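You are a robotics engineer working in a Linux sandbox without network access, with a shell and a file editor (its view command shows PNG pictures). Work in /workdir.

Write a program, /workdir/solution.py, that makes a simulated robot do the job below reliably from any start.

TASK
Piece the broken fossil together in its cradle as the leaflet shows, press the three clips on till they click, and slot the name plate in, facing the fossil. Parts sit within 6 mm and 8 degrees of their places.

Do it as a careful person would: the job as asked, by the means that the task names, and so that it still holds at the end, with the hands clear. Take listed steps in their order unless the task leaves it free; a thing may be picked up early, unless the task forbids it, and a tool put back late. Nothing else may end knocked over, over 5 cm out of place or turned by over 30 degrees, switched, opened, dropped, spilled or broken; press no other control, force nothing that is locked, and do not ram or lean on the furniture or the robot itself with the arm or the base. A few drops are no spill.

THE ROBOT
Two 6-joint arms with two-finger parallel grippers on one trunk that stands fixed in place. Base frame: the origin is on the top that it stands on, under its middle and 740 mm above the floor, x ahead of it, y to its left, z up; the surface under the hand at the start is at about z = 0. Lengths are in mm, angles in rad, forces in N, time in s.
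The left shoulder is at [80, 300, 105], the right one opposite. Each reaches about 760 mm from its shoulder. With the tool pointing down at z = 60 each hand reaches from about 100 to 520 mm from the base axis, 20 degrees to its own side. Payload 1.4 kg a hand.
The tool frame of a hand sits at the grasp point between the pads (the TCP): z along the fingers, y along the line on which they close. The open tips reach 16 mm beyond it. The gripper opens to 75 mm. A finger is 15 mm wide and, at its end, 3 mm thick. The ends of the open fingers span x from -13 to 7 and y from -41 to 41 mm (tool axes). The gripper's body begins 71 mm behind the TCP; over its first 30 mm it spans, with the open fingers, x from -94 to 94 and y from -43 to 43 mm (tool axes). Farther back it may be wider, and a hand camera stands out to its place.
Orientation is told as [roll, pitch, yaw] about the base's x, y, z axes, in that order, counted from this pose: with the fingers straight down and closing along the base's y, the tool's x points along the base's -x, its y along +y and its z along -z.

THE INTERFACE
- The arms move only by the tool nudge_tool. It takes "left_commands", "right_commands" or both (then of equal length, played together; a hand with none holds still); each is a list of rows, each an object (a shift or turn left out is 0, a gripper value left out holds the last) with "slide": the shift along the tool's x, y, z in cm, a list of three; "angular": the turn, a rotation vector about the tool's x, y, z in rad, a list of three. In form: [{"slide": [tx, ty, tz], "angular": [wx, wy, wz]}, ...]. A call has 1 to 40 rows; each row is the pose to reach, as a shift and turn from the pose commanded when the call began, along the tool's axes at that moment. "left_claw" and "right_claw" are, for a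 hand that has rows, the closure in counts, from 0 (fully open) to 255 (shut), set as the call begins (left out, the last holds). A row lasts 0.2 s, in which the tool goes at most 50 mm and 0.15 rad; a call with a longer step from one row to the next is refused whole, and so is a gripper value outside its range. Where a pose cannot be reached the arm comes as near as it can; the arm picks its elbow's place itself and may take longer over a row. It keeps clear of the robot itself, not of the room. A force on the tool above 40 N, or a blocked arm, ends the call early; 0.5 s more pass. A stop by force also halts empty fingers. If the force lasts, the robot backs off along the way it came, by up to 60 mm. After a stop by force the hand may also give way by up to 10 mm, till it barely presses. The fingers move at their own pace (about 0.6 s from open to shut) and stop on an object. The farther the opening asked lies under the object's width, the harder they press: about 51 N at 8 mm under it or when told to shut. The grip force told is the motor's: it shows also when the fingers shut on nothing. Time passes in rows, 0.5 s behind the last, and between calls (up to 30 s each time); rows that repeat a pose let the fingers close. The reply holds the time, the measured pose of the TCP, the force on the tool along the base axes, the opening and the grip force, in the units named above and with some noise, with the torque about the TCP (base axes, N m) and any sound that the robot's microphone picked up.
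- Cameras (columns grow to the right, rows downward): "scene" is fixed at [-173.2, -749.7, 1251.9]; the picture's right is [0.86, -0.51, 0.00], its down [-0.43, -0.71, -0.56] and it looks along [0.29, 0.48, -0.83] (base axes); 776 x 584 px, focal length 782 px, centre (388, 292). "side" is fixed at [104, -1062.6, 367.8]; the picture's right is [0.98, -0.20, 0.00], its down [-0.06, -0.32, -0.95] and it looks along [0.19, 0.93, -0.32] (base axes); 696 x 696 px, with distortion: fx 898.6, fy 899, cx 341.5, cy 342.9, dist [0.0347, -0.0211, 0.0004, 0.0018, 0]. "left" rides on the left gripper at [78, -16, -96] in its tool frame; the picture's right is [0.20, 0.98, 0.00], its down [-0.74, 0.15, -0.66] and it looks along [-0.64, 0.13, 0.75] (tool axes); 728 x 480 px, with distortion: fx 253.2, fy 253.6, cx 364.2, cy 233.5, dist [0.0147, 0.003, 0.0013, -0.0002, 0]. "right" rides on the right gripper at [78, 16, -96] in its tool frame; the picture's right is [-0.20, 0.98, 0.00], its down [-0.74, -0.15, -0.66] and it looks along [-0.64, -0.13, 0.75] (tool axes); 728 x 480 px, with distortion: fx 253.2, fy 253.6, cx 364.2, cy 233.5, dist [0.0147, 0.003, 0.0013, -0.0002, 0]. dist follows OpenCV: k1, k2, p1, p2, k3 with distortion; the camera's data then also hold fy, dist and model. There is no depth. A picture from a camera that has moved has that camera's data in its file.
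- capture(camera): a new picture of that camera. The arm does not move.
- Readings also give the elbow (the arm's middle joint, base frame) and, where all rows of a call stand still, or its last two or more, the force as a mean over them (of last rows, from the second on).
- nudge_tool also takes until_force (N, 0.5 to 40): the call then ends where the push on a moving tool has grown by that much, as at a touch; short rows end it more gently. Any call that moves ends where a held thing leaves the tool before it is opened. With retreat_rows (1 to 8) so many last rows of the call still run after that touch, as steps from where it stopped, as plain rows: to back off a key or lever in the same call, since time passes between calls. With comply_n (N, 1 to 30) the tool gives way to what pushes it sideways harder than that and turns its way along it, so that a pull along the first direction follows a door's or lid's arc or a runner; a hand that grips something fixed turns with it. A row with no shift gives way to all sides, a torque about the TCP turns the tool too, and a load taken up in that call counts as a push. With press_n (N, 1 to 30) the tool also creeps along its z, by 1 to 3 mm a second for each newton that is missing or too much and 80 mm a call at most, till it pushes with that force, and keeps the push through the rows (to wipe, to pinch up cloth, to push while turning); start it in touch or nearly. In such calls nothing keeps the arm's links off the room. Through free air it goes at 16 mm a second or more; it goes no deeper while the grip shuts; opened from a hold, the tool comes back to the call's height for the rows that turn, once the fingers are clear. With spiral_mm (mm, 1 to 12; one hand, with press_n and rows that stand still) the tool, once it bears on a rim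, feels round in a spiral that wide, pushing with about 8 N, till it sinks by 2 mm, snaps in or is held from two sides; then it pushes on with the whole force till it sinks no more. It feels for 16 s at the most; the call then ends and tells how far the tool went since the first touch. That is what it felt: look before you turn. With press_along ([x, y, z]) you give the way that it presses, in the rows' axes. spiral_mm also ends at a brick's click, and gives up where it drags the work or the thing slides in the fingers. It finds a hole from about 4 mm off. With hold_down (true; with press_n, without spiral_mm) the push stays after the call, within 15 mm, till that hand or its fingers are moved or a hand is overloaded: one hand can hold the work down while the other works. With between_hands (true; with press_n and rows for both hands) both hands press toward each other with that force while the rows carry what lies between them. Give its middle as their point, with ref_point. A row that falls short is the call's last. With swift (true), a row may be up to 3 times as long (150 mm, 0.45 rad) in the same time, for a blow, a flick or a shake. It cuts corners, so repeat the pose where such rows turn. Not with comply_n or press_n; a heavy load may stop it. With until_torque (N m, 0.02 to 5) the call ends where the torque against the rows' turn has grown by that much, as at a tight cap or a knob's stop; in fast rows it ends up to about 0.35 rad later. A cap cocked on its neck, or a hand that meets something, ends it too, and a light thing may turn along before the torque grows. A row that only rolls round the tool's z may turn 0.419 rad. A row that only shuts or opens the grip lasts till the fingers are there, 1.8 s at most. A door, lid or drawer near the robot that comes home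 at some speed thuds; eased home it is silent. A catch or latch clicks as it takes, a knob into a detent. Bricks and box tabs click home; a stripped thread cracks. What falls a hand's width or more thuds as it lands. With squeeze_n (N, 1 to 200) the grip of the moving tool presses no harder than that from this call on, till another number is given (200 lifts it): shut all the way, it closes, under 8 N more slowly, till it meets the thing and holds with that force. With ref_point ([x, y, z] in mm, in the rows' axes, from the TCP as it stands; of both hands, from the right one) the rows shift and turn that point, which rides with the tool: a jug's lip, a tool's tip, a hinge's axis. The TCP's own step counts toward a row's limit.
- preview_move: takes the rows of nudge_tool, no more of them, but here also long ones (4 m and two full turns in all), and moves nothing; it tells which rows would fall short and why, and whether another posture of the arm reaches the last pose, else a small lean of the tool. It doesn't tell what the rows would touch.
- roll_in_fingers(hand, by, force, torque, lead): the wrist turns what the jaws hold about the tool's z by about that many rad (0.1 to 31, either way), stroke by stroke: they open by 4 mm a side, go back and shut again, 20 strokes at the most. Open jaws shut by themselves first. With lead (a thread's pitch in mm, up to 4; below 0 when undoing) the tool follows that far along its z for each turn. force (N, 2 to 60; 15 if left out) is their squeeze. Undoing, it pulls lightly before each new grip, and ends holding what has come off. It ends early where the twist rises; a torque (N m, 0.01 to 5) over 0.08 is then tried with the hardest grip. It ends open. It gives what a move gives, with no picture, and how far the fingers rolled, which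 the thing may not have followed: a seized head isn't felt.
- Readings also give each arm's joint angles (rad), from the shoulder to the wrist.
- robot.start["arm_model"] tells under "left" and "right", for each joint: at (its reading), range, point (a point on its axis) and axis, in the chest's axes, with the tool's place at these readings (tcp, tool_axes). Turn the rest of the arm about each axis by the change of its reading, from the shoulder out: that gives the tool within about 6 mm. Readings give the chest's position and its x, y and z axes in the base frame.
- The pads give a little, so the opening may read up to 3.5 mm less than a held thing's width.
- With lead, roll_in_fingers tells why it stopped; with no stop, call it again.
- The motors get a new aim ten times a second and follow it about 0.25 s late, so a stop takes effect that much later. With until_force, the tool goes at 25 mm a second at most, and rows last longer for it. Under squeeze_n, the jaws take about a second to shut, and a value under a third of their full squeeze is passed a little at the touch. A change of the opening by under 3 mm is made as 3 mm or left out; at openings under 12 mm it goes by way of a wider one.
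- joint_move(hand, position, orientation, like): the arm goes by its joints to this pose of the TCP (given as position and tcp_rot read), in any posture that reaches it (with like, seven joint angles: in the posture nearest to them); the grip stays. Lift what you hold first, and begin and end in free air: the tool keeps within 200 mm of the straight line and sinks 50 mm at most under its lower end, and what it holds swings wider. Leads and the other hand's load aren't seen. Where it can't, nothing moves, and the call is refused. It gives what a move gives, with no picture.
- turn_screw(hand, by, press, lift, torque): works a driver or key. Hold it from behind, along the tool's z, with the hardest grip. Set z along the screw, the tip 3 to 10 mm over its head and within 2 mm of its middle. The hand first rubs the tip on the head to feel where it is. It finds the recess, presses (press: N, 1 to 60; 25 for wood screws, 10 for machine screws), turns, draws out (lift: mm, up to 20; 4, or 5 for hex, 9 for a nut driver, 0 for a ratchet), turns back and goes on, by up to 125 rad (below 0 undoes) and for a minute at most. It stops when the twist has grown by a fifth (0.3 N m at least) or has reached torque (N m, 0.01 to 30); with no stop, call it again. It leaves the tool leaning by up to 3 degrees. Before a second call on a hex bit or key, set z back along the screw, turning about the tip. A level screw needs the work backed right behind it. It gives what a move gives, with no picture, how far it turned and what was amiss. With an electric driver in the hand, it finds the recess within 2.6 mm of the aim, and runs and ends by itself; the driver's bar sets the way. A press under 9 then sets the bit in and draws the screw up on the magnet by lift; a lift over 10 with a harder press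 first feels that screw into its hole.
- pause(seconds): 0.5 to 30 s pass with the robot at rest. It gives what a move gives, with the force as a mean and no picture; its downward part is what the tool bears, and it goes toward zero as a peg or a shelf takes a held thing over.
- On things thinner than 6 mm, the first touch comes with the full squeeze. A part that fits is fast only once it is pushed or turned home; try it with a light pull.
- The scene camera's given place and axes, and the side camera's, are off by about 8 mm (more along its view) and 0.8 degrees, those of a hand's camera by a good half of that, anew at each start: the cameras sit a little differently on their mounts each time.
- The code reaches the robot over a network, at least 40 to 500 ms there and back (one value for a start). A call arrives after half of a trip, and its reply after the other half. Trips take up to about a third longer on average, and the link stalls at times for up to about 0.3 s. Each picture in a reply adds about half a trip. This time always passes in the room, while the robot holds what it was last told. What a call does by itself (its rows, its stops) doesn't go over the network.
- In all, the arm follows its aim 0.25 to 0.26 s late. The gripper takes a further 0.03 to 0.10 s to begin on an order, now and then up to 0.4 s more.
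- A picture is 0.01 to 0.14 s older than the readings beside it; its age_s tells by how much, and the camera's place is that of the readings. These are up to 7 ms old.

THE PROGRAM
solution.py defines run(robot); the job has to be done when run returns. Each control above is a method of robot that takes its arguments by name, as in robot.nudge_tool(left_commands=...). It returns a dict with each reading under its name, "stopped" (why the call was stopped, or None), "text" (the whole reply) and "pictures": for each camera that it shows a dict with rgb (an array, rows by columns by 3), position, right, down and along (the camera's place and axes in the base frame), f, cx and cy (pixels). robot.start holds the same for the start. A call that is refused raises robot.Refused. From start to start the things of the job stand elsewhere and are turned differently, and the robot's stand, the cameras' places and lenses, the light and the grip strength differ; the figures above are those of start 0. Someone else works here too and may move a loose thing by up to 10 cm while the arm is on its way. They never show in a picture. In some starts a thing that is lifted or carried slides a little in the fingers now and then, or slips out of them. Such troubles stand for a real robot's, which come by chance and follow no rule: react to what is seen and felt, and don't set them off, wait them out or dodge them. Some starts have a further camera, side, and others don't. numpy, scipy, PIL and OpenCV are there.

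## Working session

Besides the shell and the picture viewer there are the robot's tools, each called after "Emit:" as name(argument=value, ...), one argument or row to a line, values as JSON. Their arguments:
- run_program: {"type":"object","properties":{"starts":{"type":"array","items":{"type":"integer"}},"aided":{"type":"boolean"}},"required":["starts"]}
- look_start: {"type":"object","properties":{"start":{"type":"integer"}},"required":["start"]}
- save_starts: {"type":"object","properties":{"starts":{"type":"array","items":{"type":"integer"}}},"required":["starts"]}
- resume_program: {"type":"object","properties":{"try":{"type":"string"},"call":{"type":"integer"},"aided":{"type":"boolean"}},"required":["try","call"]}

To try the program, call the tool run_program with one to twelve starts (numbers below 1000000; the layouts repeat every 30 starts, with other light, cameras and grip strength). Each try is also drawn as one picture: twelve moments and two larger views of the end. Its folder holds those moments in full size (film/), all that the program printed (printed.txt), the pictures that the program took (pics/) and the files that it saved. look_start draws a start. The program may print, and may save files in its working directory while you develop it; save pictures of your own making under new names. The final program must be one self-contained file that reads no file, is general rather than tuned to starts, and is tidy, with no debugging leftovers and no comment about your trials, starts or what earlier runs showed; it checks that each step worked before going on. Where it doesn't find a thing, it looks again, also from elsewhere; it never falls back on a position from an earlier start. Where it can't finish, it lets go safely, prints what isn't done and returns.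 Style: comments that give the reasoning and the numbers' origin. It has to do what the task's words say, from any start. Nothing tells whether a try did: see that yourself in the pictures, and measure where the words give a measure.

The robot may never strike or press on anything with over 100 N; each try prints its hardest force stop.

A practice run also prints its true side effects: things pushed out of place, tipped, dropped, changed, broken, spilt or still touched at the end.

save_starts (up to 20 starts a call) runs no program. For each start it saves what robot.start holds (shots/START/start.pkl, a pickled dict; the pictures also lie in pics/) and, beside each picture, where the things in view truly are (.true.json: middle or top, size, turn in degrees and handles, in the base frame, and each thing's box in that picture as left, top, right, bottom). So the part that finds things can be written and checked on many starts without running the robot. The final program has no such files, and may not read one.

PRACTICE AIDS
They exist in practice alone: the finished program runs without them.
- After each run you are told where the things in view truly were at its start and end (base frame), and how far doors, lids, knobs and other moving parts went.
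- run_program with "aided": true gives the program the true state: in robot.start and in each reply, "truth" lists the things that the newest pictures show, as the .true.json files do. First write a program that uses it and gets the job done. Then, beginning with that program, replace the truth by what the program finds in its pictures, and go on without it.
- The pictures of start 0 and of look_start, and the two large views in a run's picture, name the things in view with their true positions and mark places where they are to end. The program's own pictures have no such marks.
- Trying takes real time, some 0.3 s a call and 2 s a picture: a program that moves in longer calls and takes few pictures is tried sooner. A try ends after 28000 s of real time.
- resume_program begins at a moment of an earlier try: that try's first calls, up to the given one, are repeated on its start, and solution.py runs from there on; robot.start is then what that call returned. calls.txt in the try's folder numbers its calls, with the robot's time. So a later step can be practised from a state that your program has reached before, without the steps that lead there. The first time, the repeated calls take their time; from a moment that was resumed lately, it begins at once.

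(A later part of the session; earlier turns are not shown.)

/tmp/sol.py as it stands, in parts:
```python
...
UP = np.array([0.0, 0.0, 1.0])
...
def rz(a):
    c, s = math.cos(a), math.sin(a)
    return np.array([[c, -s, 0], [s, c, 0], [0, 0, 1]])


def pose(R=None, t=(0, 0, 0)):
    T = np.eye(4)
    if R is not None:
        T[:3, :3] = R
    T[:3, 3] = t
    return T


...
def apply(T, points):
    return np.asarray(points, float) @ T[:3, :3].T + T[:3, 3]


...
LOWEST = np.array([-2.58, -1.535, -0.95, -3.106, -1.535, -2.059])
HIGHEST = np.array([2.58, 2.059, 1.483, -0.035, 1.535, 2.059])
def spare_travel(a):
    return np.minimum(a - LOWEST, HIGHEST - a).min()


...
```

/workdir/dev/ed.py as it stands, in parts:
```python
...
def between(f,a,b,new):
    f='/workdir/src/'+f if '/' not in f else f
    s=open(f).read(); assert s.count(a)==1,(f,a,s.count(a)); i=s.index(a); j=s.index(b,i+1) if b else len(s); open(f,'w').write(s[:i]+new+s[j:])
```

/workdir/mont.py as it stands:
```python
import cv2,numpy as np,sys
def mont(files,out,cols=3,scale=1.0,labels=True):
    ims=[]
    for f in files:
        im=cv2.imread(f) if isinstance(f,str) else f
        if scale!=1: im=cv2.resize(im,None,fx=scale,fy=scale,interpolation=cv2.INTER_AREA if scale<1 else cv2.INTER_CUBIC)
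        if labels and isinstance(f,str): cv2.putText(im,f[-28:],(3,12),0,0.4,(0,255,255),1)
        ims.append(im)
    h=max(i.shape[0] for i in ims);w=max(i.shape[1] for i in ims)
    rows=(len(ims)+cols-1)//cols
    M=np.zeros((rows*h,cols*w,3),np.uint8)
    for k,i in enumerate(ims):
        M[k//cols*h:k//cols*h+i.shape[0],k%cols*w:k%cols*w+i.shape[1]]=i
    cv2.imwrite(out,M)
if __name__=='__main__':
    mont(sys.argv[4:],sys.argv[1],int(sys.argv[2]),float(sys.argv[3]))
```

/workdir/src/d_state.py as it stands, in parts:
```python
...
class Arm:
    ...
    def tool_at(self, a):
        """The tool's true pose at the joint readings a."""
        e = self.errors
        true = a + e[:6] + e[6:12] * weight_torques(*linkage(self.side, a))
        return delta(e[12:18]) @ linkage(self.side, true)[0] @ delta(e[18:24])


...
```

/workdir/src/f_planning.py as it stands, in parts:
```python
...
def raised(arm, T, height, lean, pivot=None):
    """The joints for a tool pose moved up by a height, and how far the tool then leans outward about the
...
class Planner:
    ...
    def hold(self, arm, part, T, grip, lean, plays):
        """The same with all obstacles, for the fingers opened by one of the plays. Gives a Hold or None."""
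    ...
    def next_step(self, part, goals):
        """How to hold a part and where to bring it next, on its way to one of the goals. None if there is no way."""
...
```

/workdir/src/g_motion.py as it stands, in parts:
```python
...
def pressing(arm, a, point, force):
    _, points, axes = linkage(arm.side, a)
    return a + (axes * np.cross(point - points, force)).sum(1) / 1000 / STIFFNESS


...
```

```bash
cd /workdir && cat src/h_*.py; cat dev/trace.py dev/rec.py dev/build.py
```

```text
# -------------------------------------------------------------------------------------- the job

# Tool poses (x, y, z, yaw, pitch) of the right hand, mirrored for the left, whose pictures cover the table.
# The wrist turns widely between them, which tells the joints' errors apart.
SURVEY = [(250, -360, 140, 0, 0.1), (320, -360, 150, 0.4, 0), (300, -370, 150, 1.3, 0.4), (270, -350, 150, 2.0, 0.4),
          (360, -90, 120, 0.4, 0), (310, -90, 150, -1.0, 0.2), (320, -50, 150, -1.4, 0.2), (290, -200, 150, -1.6, 0.4)]
LOOKOUTS = [np.array([x, y, 10.0]) for x in (180, 360) for y in range(-560, 461, 170)]
PUSHED = spread((0.002, 0.002, 0.05), (5, 5, 0.3))  # how a board or the cradle may have been shifted
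SETTLED = spread(0.05, 2)  # how a part may move as it is let go
# Where a part is aimed, one hop after another, till it drops into its guide: a sunflower spiral 3 mm wide.
AIMS = [np.zeros(2)] + [0.65 * math.sqrt(k) * rz(2.4 * k - 0.8)[:2, 0] for k in range(22)]
ENTRY = {"piece": TROUGH_DEPTH, "clip": STUD_HEIGHT, "plate": SLOT_DEPTH}  # how deep each kind goes into its guide


class Job:
    def __init__(self, robot):
        self.robot, self.scene = robot, Scene(robot.start)
        self.planner = Planner(self.scene)
        self.motion = Motion(robot, self.scene, self.planner)
        scene = self.scene
        # The places in the cradle's frame, in the leaflet's order. The pieces lie on 0.3 mm of felt.
        self.places = {scene.pieces[k]: shift(PIECE_X[k], TROUGH_Y, DECK + 0.3) for k in reversed(range(9))}
        self.places.update({clip: shift(x, TROUGH_Y, DECK) for clip, x in zip(scene.clips, STUDS_X)})
        self.places[scene.plate] = shift(0, SLOT_Y, DECK)

    # Looking

    def look_at(self, place, choice=0):
        """A view of a place from above, by an arm that holds something if there is one. None if out of reach."""
        arms = [arm for arm in self.scene.arms if self.scene.held(arm)] or self.scene.arms
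        options = self.planner.viewpoints(place, arms)
        if not options:
            return None
        arm, posture = options[min(3 * choice, len(options) - 1)]
        self.motion.go(arm, posture, self.planner.far_edge(place), None if self.scene.held(arm) else 0)
        return self.motion.look(arm)

    def find_in(self, views):
        """Looks in the views for all that is not found."""
        scene = self.scene
        if scene.cradle.T is None:
            scene.find_cradle(views)
        for board in scene.boards:
            if board.T is None:
                scene.find_board(views, board)
        if scene.plate.T is None:
            scene.find_plate(views)
        scene.search(views, "piece")
        scene.search(views, "clip")

    def survey(self):
        scene, views = self.scene, []
        for arm in scene.arms:
            view = View(arm, self.robot.start["pictures"][arm.name], scene.readings)
            scene.see_fingers(view)
        for arm in scene.arms:
            for x, y, z, yaw, pitch in SURVEY:
                T = pose(rz(-yaw * arm.side) @ ry(pitch) @ DOWN, (x, -y * arm.side, z))
                self.motion.go(arm, joint_angles(arm.side, T), opening=0)
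                views.append(self.motion.look(arm))
                scene.note_tint(views[-1])
        self.find_in(views)
        scene.search(views, "piece", thorough=True)

    def find(self, thing):
        """Looks about for a thing, first where it was last seen, then farther off, then from other sides."""
        scene, views = self.scene, []
        start = thing.last_seen if thing.last_seen is not None else np.array([300, -450.0, 10])
        start = np.r_[start[:2], 10]
        for choice in range(2):
            for k, place in enumerate([start] + sorted(LOOKOUTS, key=lambda p: np.linalg.norm(p - start))):
                view = self.look_at(place, choice)
                if view is not None:
                    views.append(view)
                    self.follow_ground(view, place)
                    self.find_in([view])
                    if thing.T is None and thing.kind == "piece" and k < 3:
                        scene.search([view], "piece", thorough=True)
                if thing.T is not None:
                    return
            # Another piece may have been taken for this one: let them all be told apart anew.
            if thing.kind == "piece":
                for piece in scene.loose("piece"):
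                    piece.lose()
                scene.search(views, "piece", thorough=True)
                if thing.T is not None:
                    return
        raise LookupError(f"the {thing.name} is nowhere to be seen")

    def follow_ground(self, view, place):
        """Measures the cradle and the boards about a place, which also keeps the arm's errors known there."""
        for thing in [self.scene.cradle, *self.scene.boards]:
            if thing.T is not None and thing.shape.distance(apply(inv(thing.T), place[None]), 90) < 90:
                if self.scene.follow(view, thing, PUSHED) is False:
                    for rider in (self.scene.stand, self.scene.plate):
                        if rider.parent is thing and not rider.done:
                            rider.lose()
                    thing.lose()

    def follow_around(self, view, place, but):
        """Measures all that lies about a place, so that the fingers keep clear of it."""
        self.follow_ground(view, place)
        for part in self.scene.loose("piece") + self.scene.loose("clip"):
            if part is not but and part.T is not None and np.linalg.norm(part.middle() - place) < 120:
                if self.scene.follow(view, part, SETTLED) is False:
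                    part.lose()
        self.find_in([view])

    def follow_held(self, view, part):
        """A part can slide and turn between the pads, but only in their plane."""
        to_part = adjoint(inv(part.T))
        slid = to_part @ spread((0.01, 0.15, 0.01), (5, 0.2, 5)) @ to_part.T
        part.loosen(slid / 400)
        if not (self.scene.follow(view, part, slid) or self.scene.follow(view, part, 9 * slid)):
            raise Setback(f"the {part.name} does not show between the fingers")

    # Handling

    def posture(self, arm, T, height, lean, pivot=None):
        posture = raised(arm, T, height, lean, pivot)
        if posture is None:
            raise Setback("out of reach")
        return posture[0]

    def hover(self, arm, T, lean, opening=None):
        """Travels to above a tool pose."""
        height = self.planner.carrying_height() + 2 - self.planner.lowest(arm, T)
        height += max(0, self.planner.carrying_height() - self.planner.lowest(arm, arm.tool_at(self.posture(arm, T, height, lean))))
        self.motion.go(arm, self.posture(arm, T, height, lean), self.planner.far_edge(T[:3, 3]), opening)

    def grasp(self, arm, part, grip):
        """Shuts the fingers on a part. The pads centre it and turn its faces parallel to them."""
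        self.motion.shut(arm, part)
        if not max(grip.width - 6, 0.2) < arm.opening < grip.width + 4:
            self.motion.open(arm, grip.width + PLAYS[1])
            raise Setback(f"the fingers do not close on the {part.name}'s width")
        pads = shift(0, 0, TIP - 4)
        T = inv(arm.where() @ pads) @ part.where()
        T = pose(turn(np.cross(T[:3, :3] @ grip.G[:3, 1], (0, 1, 0)))) @ T
        T = shift(0, -(T @ grip.G)[1, 3], 0) @ T
        S = spread((0.02, 0.025, 0.02), (1, 0.4, 0.8)) * (1 if grip.final else 4)
        part.put(pads @ T, adjoint(inv(T)) @ S @ adjoint(inv(T)).T, arm)
        part.grip = grip._replace(width=arm.opening + 1.5)

    def release(self, part, parent):
        arm = part.parent
        self.motion.move(arm, [arm.joints], 6)
        part.hand_to(parent)
        self.motion.open(arm, max(part.grip.width + PLAYS[1], 16))
        part.loosen(spread(0.02, 1))

    def pick(self, part, hold):
        scene, arm, grip = self.scene, hold.arm, hold.grip
        self.hover(arm, part.where() @ grip.G, LEAN_TAKING, hold.opening)
        view = self.motion.look(arm)
        scene.see_fingers(view)
        self.follow_around(view, part.middle(), part)
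        if part.T is None or not scene.confirm(view, part):
            part.lose()
            self.find_in([view])
            raise Setback(f"the {part.name} is not where it was")
        hold = self.planner.hold(arm, part, part.where(), grip, LEAN_TAKING, PLAYS)
        if hold is None:
            raise Setback(f"no room for the fingers at the {part.name}")
        over = 7 + apply(part.where(), part.shape.corners)[:, 2].max() - self.planner.lowest(arm, part.where() @ grip.G)
        self.motion.settle(arm, self.posture(arm, part.where() @ grip.G, over, LEAN_TAKING), 15,
                           **self.motion.claw(arm, hold.opening))
        view = self.motion.look(arm)
        self.follow_ground(view, part.middle())
        if not scene.follow(view, part, SETTLED):
            raise Setback(f"the {part.name} is not under the fingers")
        self.motion.settle(arm, self.posture(arm, part.where() @ grip.G, 0, LEAN_TAKING + 0.04), 7)
        self.grasp(arm, part, grip)
        self.motion.rise(arm)
        self.follow_held(self.motion.look(arm), part)

    def set_down(self, part, T):
        arm = part.parent
        self.hover(arm, T @ inv(part.T), 0.04)
        view = self.motion.look(arm)
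        self.follow_held(view, part)
        self.follow_around(view, T[:3, 3], part)
        if min(self.planner.gaps(part.shape, shift(0, 0, 2) @ T, part)) < 1:
            raise Setback("the place for setting down is not free")
        self.motion.settle(arm, self.posture(arm, T @ inv(part.T), 8, 0.04, T[:3, 3]), 15)
        view = self.motion.look(arm)
        self.follow_held(view, part)
        self.follow_ground(view, T[:3, 3])
        self.motion.move(arm, [self.posture(arm, T @ inv(part.T), -3, 0.04, T[:3, 3])], 4)
        self.release(part, None)
        part.put(*self.scene.resting(part, pose(T[:3, :3], part.T[:3, 3]), 0.05, 2))
        self.motion.rise(arm)

    def pass_over(self, part, step):
        scene, motion, giver, (taker, grip) = self.scene, self.motion, part.parent, step.taker[:2]
        motion.go(giver, self.posture(giver, step.T @ inv(part.T), 0, 0.1))
        self.follow_held(motion.look(giver), part)
        motion.travel(taker, self.posture(taker, part.where() @ grip.G @ shift(0, 0, -50), 0, 0.1),
                      opening=grip.width + PLAYS[0])
        leaving = taker
        try:
            for back in (18, 0):
                if not scene.follow(motion.look(taker), part, SETTLED):
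                    raise Setback(f"the other hand does not see the {part.name}")
                motion.settle(taker, self.posture(taker, part.where() @ grip.G @ shift(0, 0, -back), 0, 0.04), 8)
            opening = part.grip.width + PLAYS[0]
            self.grasp(taker, part, grip)
            leaving = giver
            motion.open(giver, opening)
        finally:
            motion.move(leaving, [self.posture(leaving, leaving.where() @ shift(0, 0, -50), 0, 0.2)], 12)
        self.follow_held(motion.look(taker), part)

    # Putting the parts in

    def offset(self, part, place):
        """The part's turn and shift from a place in the cradle. A clip is the same either way round."""
        T = inv(self.scene.cradle.T) @ part.where()
        return change(place @ pose(rz(np.pi * (part.kind == "clip" and T[0, 0] * place[0, 0] < 0))), T)

    def is_home(self, part):
        """Down in its guide, and within the task's 6 mm and 8 degrees."""
        x = self.offset(part, self.places[part])
        return np.linalg.norm(x[:3]) < 0.11 and np.linalg.norm(x[3:5]) < 5.5 and x[5] < ENTRY[part.kind] / 2 + 0.3

    def watch(self, part):
        """Measures the held part, the cradle and the pieces next to its place, all in one picture."""
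        view = self.motion.look(part.parent)
        self.follow_held(view, part)
        if not self.scene.follow(view, self.scene.cradle, PUSHED):
            self.scene.cradle.lose()
            raise Setback("the cradle is not where it was")
        for piece in self.scene.pieces:
            if piece.done and part.kind == "piece" and abs(self.places[piece] - self.places[part]).max() < 40:
                self.scene.follow(view, piece, SETTLED)

    def free_span(self, part):
        """From where to where along the trough a piece's middle can go between its neighbours or the ends."""
        k, pieces = self.scene.pieces.index(part), self.scene.pieces
        span = [PIECE_X[k] - 8 if k else PIECE_LENGTH[k] / 2 - TROUGH_END,
                PIECE_X[k] + 3 if k < 8 else TROUGH_END - PIECE_LENGTH[k] / 2]
        for end, (j, sign) in enumerate(((k - 1, 1), (k + 1, -1))):
            if 0 <= j < 9 and pieces[j].done:
                span[end] = pieces[j].T[0, 3] + sign * (PIECE_LENGTH[j] + PIECE_LENGTH[k]) / 2
        return span

    def aim(self, part, place, height, aside=(0, 0)):
        """The posture that holds a part over a place in the cradle."""
        T = self.scene.cradle.T @ place @ shift(*aside, 0)
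        return self.posture(part.parent, T @ inv(part.T), height, LEAN_PLACING[part.kind], T[:3, 3])

    def enter(self, part, place):
        """Gets a part into its guide. The arm is too soft to drag it over the rim, so it hops."""
        entry, trim = ENTRY[part.kind], np.zeros(2)
        for k, aim in enumerate(AIMS):
            lift = max(self.offset(part, place)[5], entry) + 5 if k else entry + 4
            self.motion.move(part.parent, [self.aim(part, place, h, aim + trim) for h in (lift, lift, -2, -2)], 4)
            if k % 4 == 1 or self.offset(part, place)[5] < entry / 2 + 0.5:
                self.watch(part)
            x = self.offset(part, place)
            if x[5] < entry / 2 + 0.5:
                return
            trim += 0.5 * np.clip(aim - x[3:5], -2, 2)
        raise Setback(f"the {part.name} does not go in")

    def press_on(self, clip, place):
        """A clip takes 5 to 25 N. The push grows till it is heard to snap."""
        arm, motion = clip.parent, self.motion
        posture, motion.clicked = self.aim(clip, place, 0), False
        try:
            for force in (10, 18, 26, 33):
                if not motion.clicked:
                    motion.press(arm, posture, apply(arm.tool_at(posture), (0, 0, 12)), -force * UP, 10)
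        finally:
            motion.move(arm, [posture], 15)
        if not motion.clicked:
            raise Setback(f"the {clip.name} does not click")

    def insert(self, part, goal):
        scene, motion, arm = self.scene, self.motion, part.parent
        place = inv(scene.cradle.T) @ goal
        self.hover(arm, goal @ inv(part.T), LEAN_PLACING[part.kind])
        self.watch(part)
        for height in (27 if part.kind == "piece" else ENTRY[part.kind] + 12, ENTRY[part.kind] + 4):
            if part.kind == "piece":  # it goes down a little short of its wider neighbour
                low, high = self.free_span(part)
                place[0, 3] = max(high - 3, (low + high) / 2)
            motion.settle(arm, self.aim(part, place, height), 10)
            self.watch(part)
        self.enter(part, place)
        if part.kind == "clip":
            self.press_on(part, place)
        elif part.kind == "piece" and high - low > 7:
            # The trough is only 5 mm longer than the fossil, so each gap is closed to leave room for the last piece.
            posture = self.aim(part, place, 0, (high - place[0, 3], 0))
            motion.press(arm, posture, part.middle(), 2.5 * scene.cradle.T[:3, 0] - UP, 4)
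        self.release(part, scene.cradle)
        if part.kind == "clip":
            part.put(place, spread(0.005, 0.3), scene.cradle)
            part.done = True
        motion.rise(arm)
        view = motion.look(arm)
        self.follow_ground(view, part.middle())
        if scene.cradle.T is not None and not part.done:
            if not scene.follow(view, part, SETTLED):
                part.lose()
                raise Setback(f"the {part.name} is not where it was let go")
            part.done = self.is_home(part)

    def install(self, part):
        """Takes one step after another with a part, and plans anew after each."""
        scene, planner = self.scene, self.planner
        for _ in range(20):
            step = None
            try:
                for thing in (scene.cradle, part):
                    if thing.T is None:
                        self.find(thing)
                if part.done:
                    return
                goal = scene.cradle.T @ self.places[part]
                step = planner.next_step(part, [goal] + [goal @ pose(rz(np.pi))] * (part.kind == "clip"))
                if step is None:
                    raise LookupError(f"no arm can bring the {part.name} to its place")
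                if not isinstance(part.parent, Arm):
                    self.pick(part, step.hold)
                elif step.kind == "home":
                    self.insert(part, step.T)
                else:
                    planner.shun(part, step.hold)
                    self.set_down(part, step.T) if step.kind == "down" else self.pass_over(part, step)
            except Setback as setback:
                print(f"Trying again: {setback}.")
                if step is not None:
                    planner.shun(part, step.hold)
        raise LookupError(f"the {part.name} could not be put in")

    def inspect(self, parts):
        """Looks again at parts that were put in, since later ones may have shifted them."""
        scene, unseen = self.scene, list(parts)
        for choice, part in itertools.product(range(2), parts):
            view = self.look_at(part.middle(), choice) if part in unseen and scene.cradle.T is not None else None
            if view is not None:
                self.follow_ground(view, part.middle())
                for other in list(unseen if scene.cradle.T is not None else []):
                    if np.linalg.norm(other.middle() - part.middle()) < 100 and scene.follow(view, other, SETTLED):
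                        unseen.remove(other)
                        other.done = other.kind == "clip" or self.is_home(other)
        for part in unseen:
            part.lose()

    def run(self):
        scene = self.scene
        try:
            self.survey()
            for parts in (scene.pieces[::-1], scene.clips + [scene.plate]):
                for _ in range(3):
                    for part in parts:
                        self.install(part)
                    self.inspect(parts)
                    if all(part.done for part in parts):
                        break
        except LookupError as trouble:
            print(f"Stopping: {trouble}.")
        for arm in self.scene.arms:
            self.motion.park(arm)
        left = [part.name for part in self.places if not part.done]
        print("Not done: " + ", ".join(left) if left else "The fossil is mounted.")


def run(robot):
    Job(robot).run()


def _instrument(rec, echo=False):
    import time, builtins
    out = []
    f = lambda v, p=1: '[' + ' '.join('%.*f' % (p, x) for x in np.ravel(v)) + ']'
    def say(*a):
        line = '%3d ' % len(rec.log) + ' '.join(map(str, a)); out.append(line)
        if echo: builtins.print(line)
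    globals()['print'] = lambda *a: (say('PRINT', *a), None if echo else builtins.print(len(rec.log), *a))
    def six(x): return f(np.degrees(x[:3])) + f(x[3:])
    def wrap(cls, name, before=None, after=None):
        if not hasattr(cls, name): return
        old = getattr(cls, name)
        def new(self, *a, **k):
            c = before(self, *a, **k) if before else None
            r = old(self, *a, **k)
            if after: after(self, c, r, *a, **k)
            return r
        setattr(cls, name, new)
    def inventory(job, *_):
        for t in [job.scene.cradle, *job.scene.boards, *job.scene.parts]:
            say('  ', t.name, 'MISSING' if t.T is None else f(t.middle(), 0) + ' yaw %.0f tilt %.0f' % (np.degrees(math.atan2(t.where()[1, 0], t.where()[0, 0])), np.degrees(math.acos(min(1, t.where()[2, 2])))))
    wrap(Job, 'survey', after=inventory)
    wrap(Job, 'run', after=lambda j, *_: [say('END', p.name, p.done, six(j.offset(p, j.places[p])) if p.T is not None and j.scene.cradle.T is not None else None) for p in j.places] + [say('CPU', time.process_time())])
    wrap(Job, 'install', lambda j, p: say('==== INSTALL', p.name, 't=%.0f' % next((r['time_s'] for n, k, r in rec.log[::-1] if 'time_s' in r), 0)))
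    wrap(Job, 'inspect', lambda j, p: say('==== INSPECT'))
    wrap(Job, 'find', lambda j, t, *a: say('FIND', t.name))
    wrap(Planner, 'next_step', None, lambda p, c, r, *a: say('STEP', r and (r.kind, r.hold.arm.name, '%.1f' % r.cost, f(r.hold.grip.G[:3, 2], 2), f(r.hold.grip.G[:3, 3]), f(r.T[:3, 3], 0))))
    for n in ('pick', 'set_down', 'pass_over', 'insert', 'press_on'):
        wrap(Job, n, lambda j, p, *a, n=n: say(n.upper(), p.name))
    wrap(Job, 'grasp', lambda j, arm, p, g: change(p.where() @ g.G, arm.where()), lambda j, c, r, arm, p, g: say('  grasp off', six(c), 'width %.1f of %.1f' % (arm.opening, g.width)))
    wrap(Job, 'watch', None, lambda j, c, r, p: say('  OFFSET', six(j.offset(p, j.places[p]))))
    wrap(Job, 'is_home', None, lambda j, c, r, p: say('  HOME', p.name, r, six(j.offset(p, j.places[p]))))
    last = {}
    wrap(Scene, 'fit', None, lambda s, c, r, v, t, *a: last.setdefault('fits', []).append(r))
    def b(s, v, t, *a):
        last['fits'] = []; return s.in_camera(v, t)[0], t.T
    def a(s, c, r, v, t, *x):
        if len(rec.log) > 36 and t.kind != 'fingers':
            say('    see', t.name[:8], r, ' '.join('%.2f' % q.quality for q in last['fits']), 'L%d' % last['fits'][0].length, six(change(c[0], s.in_camera(v, t)[0])) if r else '', ('inhand ' + six(change(c[1], t.T))) if r and isinstance(t.parent, Arm) else '')
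    wrap(Scene, 'follow', b, a); wrap(Scene, 'confirm', b, a)
    def sent(m, c, r, arm, postures, **k):
        r = rec.log[-1][2]
        extra = [l for l in r['text'].split('\n') if not l.startswith(('left_', 'right_', 'chest', 'taken time', 'time_s', 'left joints', 'right joints'))]
        if extra: say('    TEXT', extra)
    wrap(Motion, 'send', None, sent)
    wrap(Motion, 'settle', None, lambda m, c, r, arm, a, *x, **k: say('    settle miss', f(arm.where()[:3, 3] - arm.tool_at(a)[:3, 3]), f((arm.joints - a) * 1e3, 0)))
    wrap(Motion, 'press', None, lambda m, c, r, arm, a, pt, F, *x: say('    press', f(F), 'miss', f(arm.where()[:3, 3] - arm.tool_at(a)[:3, 3]), f(np.degrees(change(arm.tool_at(a), arm.where())[:3])), 'F', f(rec.log[-1][2][arm.name + '_contact_force']), 'spare %.2f' % spare_travel(arm.command)))
    wrap(Job, 'enter', lambda j, p, pl: last.update(enter=(j, p, pl), n=0), lambda j, c, r, p, pl: (say('  ENTERED', p.kind, last['n']), last.pop('enter')))
    def hop(m, c, r, arm, ps, *a, **k):
        if 'enter' in last and len(ps) == 4 and last['enter'][1].T is not None:
            j, p, pl = last['enter']; last['n'] += 1; say('    hop', six(j.offset(p, pl)), 'F', f(rec.log[-1][2][arm.name + '_contact_force']))
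    wrap(Motion, 'move', None, hop)
    wrap(Planner, 'route', None, lambda p, c, r, *a: len(r) > 1 and say('    via', len(r) - 1))
    return out


class _Recorder:
    def __init__(s, robot):
        s._r, s.start, s.Refused, s.log = robot, robot.start, robot.Refused, []

    @staticmethod
    def _slim(r):
        return {**r, 'pictures': {k: {a: b for a, b in p.items() if a != 'rgb'} for k, p in r.get('pictures', {}).items()}}

    def __getattr__(s, name):
        def call(**kw):
            r = getattr(s._r, name)(**kw)
            s.log.append((name, kw, s._slim(r)))
            return r
        return call


_run = run


def run(robot):
    import pickle, time
    rec = _Recorder(robot)
    out = _instrument(rec)
    try:
        _run(rec)
    finally:
        open('trace.txt', 'w').write('\n'.join(out))
        pickle.dump((rec._slim(rec.start), rec.log), open('rec.pkl', 'wb'))
import glob,sys
def source(): return ''.join(open(f).read() for f in sorted(glob.glob('/workdir/src/[a-z]_*.py')))
if __name__=='__main__':
    s=source()
    for f in sys.argv[1:]: s+=open(f).read()
    compile(s,'solution.py','exec');open('/workdir/solution.py','w').write(s);print(s.count('\n'),'lines')
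```

```bash
cd /workdir && cat dev/load.py dev/replay.py dev/ed.py; cat t40.py 2>/dev/null || cat dev/t40.py; ls
```

```text
import sys,glob,pickle,time,json;sys.path[:0]=['/workdir/dev','/workdir']
import build,numpy as np,cv2
from mont import mont
np.set_printoptions(precision=2,suppress=True,linewidth=170)
open('/tmp/sol.py','w').write(build.source());sys.path.insert(0,'/tmp')
import sol
from sol import *
def load(run):
    start,log=pickle.load(open(f'{run}/rec.pkl','rb'))
    for k,p in start['pictures'].items(): p['rgb']=cv2.imread(f'{run}/pics/000_{k}.png')[:,:,::-1].copy()
    files=iter(sorted((f for f in glob.glob(f'{run}/pics/*.png') if '/000_' not in f),key=lambda f:int(f.split('/')[-1].split('_')[0])))
    for n,kw,r in log:
        for k,p in r['pictures'].items(): p['file']=next(files,None)
    return start,log
def rgb(p): return {**p,'rgb':cv2.imread(p['file'])[:,:,::-1].copy()}
def survey_views(run,arms):
    start,log=load(run);last=start;V=[]
    for n,kw,r in log:
        if n=='capture': V.append(View(arms[kw['camera']=='right'],rgb(r['pictures'][kw['camera']]),{a:a.reading(last) for a in arms}))
        else: last=r
    return V[:18]
def truth(run):
    s=int(run.split('start')[1])%30;th={}
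    for f in sorted(glob.glob(f'/workdir/shots/{s}/pics/*.true.json')):
        for t in json.load(open(f))['things']: th[(t['name'],tuple(t['centre']))]=t
    return list(th.values())
"""Replays a run with its own solution.py, and keeps a record of every fit that follow/confirm made."""
import sys,glob,pickle,importlib.util,copy,os,numpy as np,cv2
sys.path[:0]=['/workdir/dev','/workdir']
from mont import mont
np.set_printoptions(precision=2,suppress=True,linewidth=170)
def module(path):
    sp=importlib.util.spec_from_file_location('runsol',path);m=importlib.util.module_from_spec(sp);sp.loader.exec_module(m);return m
class Done(BaseException): pass
class Fake:
    class Refused(Exception): pass
    def __init__(s,run,upto=1e9):
        s.start,s.rec=pickle.load(open(f'{run}/rec.pkl','rb'));s.log=[];s.upto=upto
        for k,p in s.start['pictures'].items(): p['rgb']=cv2.imread(f'{run}/pics/000_{k}.png')[:,:,::-1].copy()
        files=iter(sorted((f for f in glob.glob(f'{run}/pics/*.png') if '/000_' not in f),key=lambda f:int(f.split('/')[-1].split('_')[0])))
        for n,kw,r in s.rec:
            for k,p in r['pictures'].items(): p['file']=next(files,None)
    def __getattr__(s,name):
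        def call(**kw):
            if len(s.log)>=min(len(s.rec),s.upto): raise Done
            n,k,r=s.rec[len(s.log)];s.log.append((n,k,r))
            assert n==name,(len(s.log),n,name)
            for p in r['pictures'].values(): s.file=p['file']
            return {**r,'pictures':{c:{**p,'rgb':cv2.imread(p['file'])[:,:,::-1].copy()} for c,p in r['pictures'].items()}}
        return call
def replay(run,upto=1e9,hook=None,path=None):
    m=module(path or f'{run}/solution.py');robot=Fake(run,upto);job=m.Job(robot);m.print=lambda *a:None
    if hook: hook(m,job,robot)
    try: job.run()
    except (Done,TypeError) as e: pass
    return m,job,robot
def overlay(m,view,shape,T,others,col=(0,255,0),z=3,pad=25,also=None):
    im=cv2.resize(view.rgb[:,:,::-1],None,fx=z,fy=z,interpolation=cv2.INTER_CUBIC)
    o=m.Outline(view,shape,T,others)
    if len(o.uv):
        off,st=o.edges(2.5,1)
        for (u,v),d,s in zip(o.uv,off[:,0],st[:,0]): cv2.circle(im,(int((u+.5)*z),int((v+.5)*z)),1,col if s>.3 and abs(d)<1 else (0,0,255),-1)
    c=view.pixels(m.apply(T,shape.centre));
    return im,c*z
def crop(im,c,w,h):
    im=cv2.copyMakeBorder(im,h,h,w,w,0);x,y=int(c[0])+w,int(c[1])+h;return im[y-h//2:y+h//2,x-w//2:x+w//2].copy()
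def label(im,t): cv2.putText(im,t,(4,14),0,.5,(255,255,255),3);cv2.putText(im,t,(4,14),0,.5,(0,0,0),1);return im
def grid(ims,n,f='/workdir/v/a.png'):
    ims=list(ims)+[np.zeros_like(ims[0])]*(-len(ims)%n)
    cv2.imwrite(f,np.vstack([np.hstack(ims[i:i+n]) for i in range(0,len(ims),n)]))
def show(run,calls,kinds=None,w=480,h=400,n=3,z=3,path=None):
    ims=[]
    def hook(m,job,robot):
        for name in ('follow','confirm'):
            def new(s,view,thing,*a,old=getattr(m.Scene,name)):
                r=old(s,view,thing,*a)
                if len(robot.log) in calls and (thing.kind in kinds if kinds else thing in s.parts) and thing.T is not None:
                    im,c=overlay(m,view,thing.shape,s.in_camera(view,thing)[0],s.around(view,thing),z=z)
                    if 0<c[0]<728*z and 0<c[1]<480*z: ims.append(label(crop(im,c,w,h),'%d %s %s'%(len(robot.log),thing.name[:8],r)))
                return r
            setattr(m.Scene,name,new)
    replay(run,max(calls),hook,path);grid(ims,n)
def sub(f,a,b):
    f='/workdir/src/'+f if '/' not in f else f
    s=open(f).read(); assert s.count(a)==1,(f,a[:70],s.count(a)); open(f,'w').write(s.replace(a,b))
def between(f,a,b,new):
    f='/workdir/src/'+f if '/' not in f else f
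    s=open(f).read(); assert s.count(a)==1,(f,a,s.count(a)); i=s.index(a); j=s.index(b,i+1) if b else len(s); open(f,'w').write(s[:i]+new+s[j:])
from dev.load import *
def layout(s,seed=None):
    st=pickle.load(open(f'shots/{s}/start.pkl','rb'));S=Scene(st);th=truth('start%d'%s)
    if seed is not None:
        rng=np.random.default_rng(seed)
        for a in S.arms.values(): a.errors[:6]+=rng.normal(size=6)*Arm.DEVIATION[:6]*0.8
    def P(t,sh,z=None):
        R=rz(np.radians(t['yaw']))@ry(np.pi/2 if t['tilt']>60 else 0);T=pose(R,np.array(t['centre'])-R@sh.centre)
        if z is not None: T[2,3]=z
        return T
    I=np.eye(6)
    S.cradle.put(P([t for t in th if 'cradle' in t['name']][0],CRADLE,0),I)
    for b,t in zip(S.boards,[t for t in th if 'board' in t['name']]): b.put(P(t,BOARD,0),I)
    tp=[t for t in th if t['name']=='fossil piece'];tp.sort(key=lambda t:t['size'][1])
    if len(tp)<9 or len([t for t in th if t['name']=='bridge clip'])<3: print('incomplete truth',len(tp))
    for p,t in list(zip(S.pieces,tp))+list(zip(S.clips,[t for t in th if t['name']=='bridge clip'])):
        p.put(S.resting(p,P(t,p.shape),0.1,1)[0],I)
    T=P([t for t in th if 'plate' in t['name']][0],PLATE,9);S.plate.put(T,I);S.stand.put(T,I)
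    return S
def simulate(s,seed=None):
    S=layout(s,seed);PL=Planner(S);C=S.cradle.T;out='%2d '%s;t0=time.time()
    todo=[(S.pieces[k],C@shift(PIECE_X[k],TROUGH_Y,DECK+.3),'p%d'%k) for k in range(8,-1,-1)]+[(c,C@shift(x,TROUGH_Y,DECK),'c') for c,x in zip(S.clips,STUDS_X)]+[(S.plate,C@shift(0,SLOT_Y,DECK),'P')]
    for part,goal,nm in todo:
        if part.T is None: continue
        out+=' '+nm+':'
        for n in range(4):
            g=goal
            if part.kind=='clip':
                steps=[PL.next_step(part,goal@pose(rz(a))) for a in(0,np.pi)];steps=[x for x in steps if x]
                st=min(steps,key=lambda x:['home','down','pass'].index(x.kind)) if steps else None
            else: st=PL.next_step(part,goal)
            if st is None: out+='FAIL';break
            out+=st.hold.arm.name[0].upper()+{'home':'','down':'v','pass':'>'}[st.kind]
            if st.hold.cost>3: out+='(%.0f)'%st.hold.cost
            if st.kind=='pass': part.put(inv(st.taker.grip.G),np.eye(6),st.taker.arm);part.grip=st.taker.grip
            else: part.put(st.T,np.eye(6))
            if st.kind=='home': break
        part.put(goal,np.eye(6));part.done=True
    print(out,'%.0fs'%(time.time()-t0),flush=True)
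if __name__=='__main__':
    for s in sys.argv[1:]: simulate(int(s))
armx.pkl
cr.pkl
cr2.pkl
cr3.pkl
cr4.pkl
cr5.pkl
cr6.pkl
crfits.pkl
dev
fi.pkl
fi3.pkl
kin0.py
mont.py
pi.pkl
pi2.pkl
pics
runs
shots
solution.py
src
start0
t1.py
t10.py
t11.py
t12.py
t13.py
t14.py
t15.py
t16.py
t17.py
t18.py
t19.py
t2.py
t20.py
t21.py
t22.py
t23.py
t24.py
t25.py
t26.py
t27.py
t28.py
t29.py
t3.py
t30.py
t31.py
t32.py
t33.py
t34.py
t35.py
t36.py
t37.py
t38.py
t39.py
t4.py
t40.py
t41.py
t42.py
t43.py
t44.py
t45.py
t46.py
t47.py
t48.py
t49.py
t5.py
t50.py
t51.py
t52.py
t6.py
t7.py
t8.py
t9.py
tab.py
tab2.py
tex.npy
v
zoom.py
```

```bash
cd /workdir && python - <<'E'
from dev.ed import *
sub('./t40.py','S.arms.values()','S.arms')
between('./t40.py',"            g=goal\n","            if st is None","            st=PL.next_step(part,[goal]+[goal@pose(rz(np.pi))]*(part.kind=='clip'))\n")
sub('./t40.py',"            if st.kind=='home': break","""            if st.kind=='home' and part.kind=='clip':
                arm=st.hold.arm;a=raised(arm,st.T@st.hold.grip.G,0,.02,st.T[:3,3])[0];b=pressing(arm,a,apply(arm.tool_at(a),(0,0,12)),-33*UP)
                if spare_travel(b)<0.01: out+='[press %.2f j%d]'%(spare_travel(b),np.minimum(b-LOWEST,HIGHEST-b).argmin())
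            if st.kind=='home': break""")
sub('./t40.py',"if st.hold.cost>3: out+='(%.0f)'%st.hold.cost","if st.cost>5: out+='(%.0f)'%st.cost")
E
export OMP_NUM_THREADS=1; (python t40.py $(seq 0 14) > /tmp/a.txt 2>&1 &  python t40.py $(seq 15 29) > /tmp/b.txt 2>&1; wait); cat /tmp/a.txt /tmp/b.txt; cat t30.py t33.py t34.py; ls runs
```

```text
 0  p8:L p7:R p6:LvR p5:LvL p4:R p3:L p2:LvL p1:R p0:L c:R c:R c:R>L P:R 14s
 1  p8:L p7:R p6:L p5:L p4:R p3:L p2:L p1:R p0:L c:R>L c:R c:R>L P:R 4s
 2  p8:LvR p7:R p6:R p5:R p4:RvR p3:R p2:LvR p1:RvR p0:LvR c:R c:R c:R P:R 20s
 3  p8:LvR p7:R p6:R p5:R p4:R p3:LvR p2:R p1:R p0:R c:FAIL c:R>L c:R>L P:R 12s
 4  p8:L p7:R p6:L p5:L p4:R p3:L p2:L p1:RvL p0:L c:R c:R>L c:R P:R 7s
 5  p8:L p7:R p6:L p5:L p4:R p3:L p2:L p1:RvR p0:L c:R c:R>L c:R>L P:R 7s
 6  p8:L p7:R p6:L p5:L p4:RvR p3:LvR p2:L p1:R p0:R c:R>L c:R c:R P:R 10s
 7  p8:LvR p7:R p6:L p5:LvR p4:R p3:L p2:L p1:R p0:L c:R c:R>L c:R P:R 11s
 8  p8:L p7:R p6:L p5:FAIL p4:R p3:R p2:L p1:R p0:FAIL c:R>L c:R c:R>L P:R 3s
 9  p8:R p7:R p6:L p5:L p4:R p3:L p2:L p1:R p0:L c:R>LvR c:R c:R>L P:R 5s
10  p8:LvR p7:RvR p6:R p5:LvR p4:R p3:R p2:LvR p1:R p0:LvR c:R c:R c:R>L P:R 25s
11  p8:L p7:RvR p6:L p5:LvL p4:R p3:L p2:L p1:R p0:Lv(9)L c:R c:L>(7)R c:R>L P:R 14s
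12  p8:L p7:R p6:L p5:LvL p4:R p3:L p2:L p1:R p0:L c:RvR c:R c:R>L P:R 7s
13  p8:R p7:R p6:R p5:L p4:R p3:L p2:L p1:R p0:R c:R>(6)L c:R>L c:R P:R 3s
14  p8:R p7:R p6:R p5:R p4:R p3:L p2:L p1:R p0:L c:R c:FAIL c:R>L P:R 2s
15  p8:R p7:R p6:L p5:L p4:RvR p3:R p2:L p1:R p0:L c:R c:R>L c:R P:R 7s
16  p8:L p7:R p6:L p5:L p4:R p3:L p2:L p1:R p0:L c:R c:R c:R>L P:R 3s
17  p8:L p7:R p6:L p5:LvL p4:R p3:L p2:L p1:R p0:L c:Rv(5)R c:R c:R P:R 7s
18  p8:L p7:R p6:L p5:LvL p4:R p3:L p2:L p1:Rv(5)R p0:R c:R>L c:R>L c:R P:R 11s
19  p8:L p7:RvR p6:L p5:L p4:R p3:L p2:L p1:R p0:L c:R c:R>L c:R>L P:R 5s
20  p8:L p7:RvR p6:L p5:L p4:R p3:R p2:L p1:R p0:L c:R c:R>L c:R>L P:R 7s
21  p8:LvR p7:R p6:LvR p5:LvR p4:R p3:R p2:LvR p1:R p0:R c:R>L c:R c:R>LvR P:R 25s
22  p8:L p7:R p6:L p5:LvL p4:R p3:L p2:L p1:R p0:LvL c:R>L c:R>L c:R P:R 10s
23  p8:L p7:RvR p6:L p5:L p4:R p3:R p2:L p1:RvR p0:L c:R>L c:R c:R>L P:R 10s
24  p8:LvR p7:R p6:LvR p5:L p4:R p3:R p2:LvL p1:R p0:L c:R>LvR c:R c:R>L P:R 18s
25  p8:L p7:R p6:L p5:L p4:R p3:L p2:L p1:R p0:R c:R c:R>L c:R P:R 3s
26  p8:L p7:R p6:L p5:L p4:R p3:L p2:L p1:R p0:L c:R c:R c:R>L P:R 3s
27  p8:R p7:R p6:R p5:R p4:R p3:R p2:L p1:R p0:L c:R c:R>L c:R>L P:R 3s
28  p8:L p7:R p6:L p5:L p4:R p3:LvL p2:L p1:R p0:L c:RvR c:L>R c:R>L P:R 7s
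29  p8:L p7:RvR p6:L p5:LvL p4:R p3:L p2:L p1:RvR p0:L c:R c:R c:R>L P:R 14s
from dev.load import *
def analyse(run):
    st,_=load(run);S=Scene(st);V=survey_views(run,S.arms);t0=time.time()
    for a in S.arms: S.see_fingers(View(a,st['pictures'][a.name],S.readings))
    for v in V: S.recall(v.readings);S.note_tint(v)
    S.find_cradle(V);t1=time.time();[S.find_board(V,b) for b in S.boards];t2=time.time();S.find_plate(V);t3=time.time()
    return S,V,(t1-t0,t2-t1,t3-t2)
if __name__=='__main__':
  for run in sorted(glob.glob('runs/010*')):
    S,V,tt=analyse(run);th=truth(run);s=run[14:]+' %.1f %.1f %.1f '%tt
    for t,nm in((S.cradle,'cradle'),(S.boards[0],'board'),(S.boards[1],'board'),(S.plate,'plate')):
        if t.T is None: s+=' MISSING '+nm;continue
        T=t.where();q=min((q for q in th if nm in q['name']),key=lambda q:np.linalg.norm(q['centre']-T[:3,3]));per=180 if nm=='board' else 360
        s+=' | %5.1f %5.1f %4.1f'%(*(T[:2,3]-q['centre'][:2]),(np.degrees(np.arctan2(T[1,0],T[0,0]))-q['yaw']+per/2)%per-per/2)
    Q=[]
    for v in V:
        S.recall(v.readings)
        for t in[S.cradle]+S.boards:
            if t.T is None: continue
            f=S.fit(v,t)
            if f.length>500: Q.append(f.quality)
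    print(s,np.percentile(Q,[0,10,50,90]))
from t34 import *
def report(S,th):
    tp=[t for t in th if t['name']=='fossil piece'];tp.sort(key=lambda t:t['size'][1])
    tc=[t for t in th if t['name']=='bridge clip']
    o=''
    for p,t in zip(S.pieces,tp):
        if p.T is None: o+=' MISSING%s'%t['centre'];continue
        W=p.where();e=p.middle()-t['centre'];dy=(np.degrees(np.arctan2(W[1,0],W[0,0]))-t['yaw']+180)%360-180
        o+=' %s(%.0f,%.0f,%.0f|%.0f,%.0f)'%('WRONG' if np.linalg.norm(e)>22 or abs(dy)>8 else '',*e,dy,np.degrees(np.arccos(W[2,2]))-t['tilt'])
    o+='\n   '
    for t in tc:
        c=[c for c in S.clips if c.T is not None and np.linalg.norm(c.middle()-t['centre'])<30]
        if not c: o+=' MISSING%s'%t['centre'];continue
        W=c[0].where();o+=' (%.0f,%.0f,%.0f|%.0f/%d)'%(*(c[0].middle()-t['centre']),np.degrees(np.arccos(W[2,2])),t['tilt'])
    return o+' nclips %d'%sum(c.T is not None for c in S.clips)
if __name__=='__main__':
  for run in sorted(glob.glob('runs/010*'))[int(sys.argv[1])::2]:
    S,V=cached(run);th=truth(run);t0=time.time()
    S.search(V,'piece');t1=time.time();S.search(V,'clip');t2=time.time();S.search(V,'piece',True)
    print(run,'%.1f %.1f %.1f'%(t1-t0,t2-t1,time.time()-t2),'plate',S.plate.T is not None,'\n  ',report(S,th),flush=True)
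from t30 import *
import os
def cached(run):
    f='/tmp/S_'+run.split('/')[-1]+'.pkl'
    if not os.path.exists(f):
        S,V,tt=analyse(run)
        pickle.dump((S.kalman.P,[a.errors for a in S.arms],[(t.T,S.boards.index(t.parent) if t.parent else None) for t in (S.cradle,*S.boards,S.stand,S.plate)],list(S.tints.values())),open(f,'wb'))
    st,_=load(run);S=Scene(st);V=survey_views(run,S.arms)
    S.kalman.P,E,Ts,tints=pickle.load(open(f,'rb'))
    for a,e,t in zip(S.arms,E,tints): a.errors=e;S.tints[a]=t
    for t,(T,p) in zip((S.cradle,*S.boards,S.stand,S.plate),Ts): t.T=T;t.parent=None if p is None else S.boards[p]
    return S,V
def true_poses(S,th):
    """true poses carried into the filter's frame by the nearest board"""
    out={}
    tb=[t for t in th if 'board' in t['name']]
    tp=[t for t in th if t['name']=='fossil piece'];tp.sort(key=lambda t:t['size'][1])
    for k,t in enumerate(tp+[t for t in th if t['name']=='bridge clip']):
        b=min(tb,key=lambda b:np.linalg.norm(np.subtract(b['centre'],t['centre'])));B=min(S.boards,key=lambda B:np.linalg.norm(B.T[:3,3]-b['centre']))
        Tb=min((pose(rz(np.radians(b['yaw']+a)),b['centre'][:2]+[0]) for a in(0,180)),key=lambda T:np.linalg.norm(T[:3,0]-B.T[:3,0]))
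        sh=PIECES[k] if k<9 else CLIP
        R=rz(np.radians(t['yaw']))@ry(np.pi/2 if t['tilt']>60 else 0)
        out[k]=B.T@inv(Tb)@pose(R,np.array(t['centre'])-R@sh.centre-[0,0,0.6*(k<9)])
    return out
if __name__=='__main__':
  for s in sys.argv[1:]:
    run='runs/010_start'+s;S,V=cached(run);th=truth(run);TP=true_poses(S,th);known=[t for t in S.found() if t.kind!='board']
    rows={k:[] for k in range(9)};ims=[]
    for i,v in enumerate(V):
        S.recall(v.readings);col=S.colour_map(v,'piece',known);bl=S.blobs(v,col,0.22);C=v.arm.camera()[0]
        for k in range(9):
            c=apply(TP[k],PIECES[k].centre);uv=v.pixels(apply(inv(C),c));eye=C[:3,3]
            if not v.inside(uv,15) or not S.bare(v,[])[int(uv[1]),int(uv[0])] or np.linalg.norm(c-eye)>1.8*(eye[2]-22): continue
            b=[p for p in bl if np.linalg.norm(p-c)<18]
            g=S.read_top(v,b[0] if b else c+[0,0,2]);r=[x[1] for x in g].index(S.pieces[k])
            T,Sg=S.resting(S.pieces[k],TP[k],0.08,2.5);f=S.try_pose(v,S.pieces[k],T,Sg)
            rows[k].append('v%d%s r%d %.2f%s/%.2f'%(i,'' if b else 'NB',r,g[r][0],'' if np.linalg.norm(change(g[r][2],TP[k])*[20,20,20,1,1,0])<7 else '!',f.quality))
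            u,w=uv.astype(int);im=np.pad(v.rgb,((40,40),(40,40),(0,0)))[w:w+80,u:u+80,::-1].copy();im=cv2.resize(im,None,fx=1.6,fy=1.6,interpolation=cv2.INTER_CUBIC)
            cv2.putText(im,'%d v%d %.2f/%.2f'%(k,i,g[r][0],f.quality),(1,10),0,0.38,(0,0,255) if b else (255,0,0),1);ims.append(im)
    print(run)
    for k in range(9): print('  ',k,' | '.join(rows[k]))
    mont(ims,'v/a%s.png'%s,12)
002_start1
004_start0
005_start0
006_start0
006_start17
006_start6
007_start0
008_start0
009_start0
010_start1
010_start10
010_start12
010_start15
010_start19
010_start22
010_start24
010_start27
010_start3
010_start4
010_start7
010_start8
011_start16
012_start16
012_start3
012_start4
012_start7
013_start16
013_start3
```

```bash
cd /workdir && export OMP_NUM_THREADS=1; rm -f /tmp/S_*.pkl; (python t33.py 0 > /tmp/a.txt 2>&1 &  python t33.py 1 > /tmp/b.txt 2>&1; wait); cat /tmp/a.txt /tmp/b.txt
```

```text
runs/010_start1 14.6 3.7 0.0 plate True 
    (-10,1,-1|1,0) (-8,3,-1|0,0) (-10,2,-1|-0,0) (-11,1,-1|-0,0) (-9,1,-1|0,0) (-9,1,1|-0,0) (-10,1,-1|-0,-1) (-9,2,-1|-0,0) (-10,2,-1|-0,0)
    (-9,2,0|93/90) (-8,2,-1|6/7) (-8,1,-1|94/90) nclips 3
runs/010_start12 15.3 2.5 0.0 plate True 
    (-6,3,-1|1,0) (3,3,-1|1,0) (-7,5,-1|1,0) (-6,3,-1|1,0) (3,5,-1|1,0) (-9,2,1|1,1) (-6,5,-1|1,0) (4,4,-1|1,0) (-7,4,-1|1,0)
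    (5,2,-1|7/7) (7,4,-0|7/7) (6,8,-1|90/90) nclips 3
runs/010_start19 13.7 2.9 0.0 plate True 
    (1,-2,-1|-0,0) (0,-1,-0|0,0) (1,-0,-1|0,0) (0,-1,0|-0,1) (0,-1,-1|-0,0) (0,-0,-1|-0,0) (1,-1,-1|-0,0) (0,-1,-1|-0,0) (1,-1,-1|-0,0)
    (0,-1,-1|6/7) (-0,-1,-1|90/90) (0,-1,-1|90/90) nclips 3
runs/010_start24 13.2 2.8 0.0 plate True 
    (-9,7,-1|1,0) (8,8,-1|1,0) (-12,6,1|2,1) (-9,4,-0|2,2) (3,9,-1|1,0) (-10,9,-1|1,0) (-9,8,-1|1,0) (4,6,-1|1,0) (-10,6,-1|1,0)
    (6,7,-1|90/90) (2,5,-1|7/7) (3,7,-1|90/90) nclips 3
runs/010_start3 11.4 2.5 0.0 plate True 
    (-5,2,-1|0,0) (-0,3,-1|0,0) (-4,4,-1|1,0) (-7,1,-1|0,0) (-1,4,-0|1,1) (-6,2,-1|1,0) (-4,3,-1|1,0) (-1,3,-1|-0,0) (-6,2,-1|0,0)
    (0,2,1|93/90) (-1,3,-1|90/90) (0,3,-1|90/90) nclips 3
runs/010_start7 12.5 2.0 0.0 plate True 
    (4,-3,-1|-0,0) (-4,-1,-1|-1,0) (3,-3,0|-1,1) (1,-2,0|-1,1) (-3,-3,-1|-0,0) (4,-1,-1|-1,3) (2,-3,0|-1,1) (-3,-3,-1|-1,0) (3,-2,-1|-1,0)
    (-6,-2,-1|7/7) (-5,-3,-1|90/90) (-5,-3,-2|7/7) nclips 3
runs/010_start10 16.0 2.1 0.0 plate True 
    (1,1,-1|-0,0) (-1,2,-1|-0,0) (-0,1,-1|-1,0) (-1,1,-0|0,2) (-1,1,-1|-0,0) (-0,1,-1|0,0) (-1,1,-0|-0,-0) (-1,2,-1|-0,0) (-1,1,-1|0,0)
    (-2,1,-1|7/7) (-2,1,-0|0/0) (-1,1,-3|97/90) nclips 3
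runs/010_start15 14.8 2.0 0.0 plate True 
    (-4,3,-1|1,0) (2,3,-1|1,0) (-4,5,-1|0,0) (-2,3,-0|1,1) (4,5,-1|1,0) (-4,3,-1|1,0) (-4,4,-1|1,0) (3,3,-1|1,0) (-3,4,-1|0,0)
    (3,2,-0|7/7) (5,2,0|86/90) MISSING[345.0, -488.0, 21.0] nclips 3
runs/010_start22 14.1 3.0 0.0 plate True 
    (-0,-3,-1|-1,0) (-19,1,-1|-2,0) (-4,-1,-1|-2,0) (-7,-2,-1|-1,0) (-17,-2,-1|-2,0) (-2,1,-1|-2,0) (-6,-5,1|-2,1) (-19,-2,-1|-1,0) (-4,-4,-1|-2,0)
    (-20,-3,-1|90/90) (27,7,-1|90/90) (-21,-5,1|7/7) nclips 3
runs/010_start27 12.2 3.0 0.0 plate True 
    (-11,3,-1|0,0) (-4,3,-1|1,0) (-13,5,-1|0,0) (-12,2,-0|1,0) (-6,3,-1|0,0) (-13,3,1|-0,2) (-12,3,-1|1,0) (-4,2,-1|1,2) (-12,4,-0|1,1)
    (-7,5,-0|0/0) (-6,3,-1|90/90) (-6,3,-1|90/90) nclips 3
runs/010_start4 13.9 2.6 0.0 plate True 
    (17,-11,-1|-3,0) (-8,-12,-1|-2,0) WRONG(23,-15,-1|-2,0) (18,-9,-1|-3,0) (-3,-15,-1|-2,0) WRONG(22,-9,-1|-2,0) WRONG(18,-15,-1|-2,0) (-5,-11,-1|-2,0) WRONG(21,-11,-1|-3,0)
    (-11,-9,-0|7/7) (-4,-4,-1|90/90) (-7,-17,-3|8/7) nclips 3
runs/010_start8 13.0 2.7 25.7 plate True 
    (-13,-2,-5|-2,-0) (-15,-2,-1|-1,0) (-7,-4,-1|-1,0) (-8,-2,-1|-1,0) (-14,-5,-1|-1,0) (-7,-1,-0|-1,1) (-8,-3,-0|-1,1) (-15,-3,-1|-1,0) (-7,-3,-1|-1,0)
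    (-16,-2,-1|89/90) (-16,-4,-1|7/7) (-15,-3,-1|90/90) nclips 3
```

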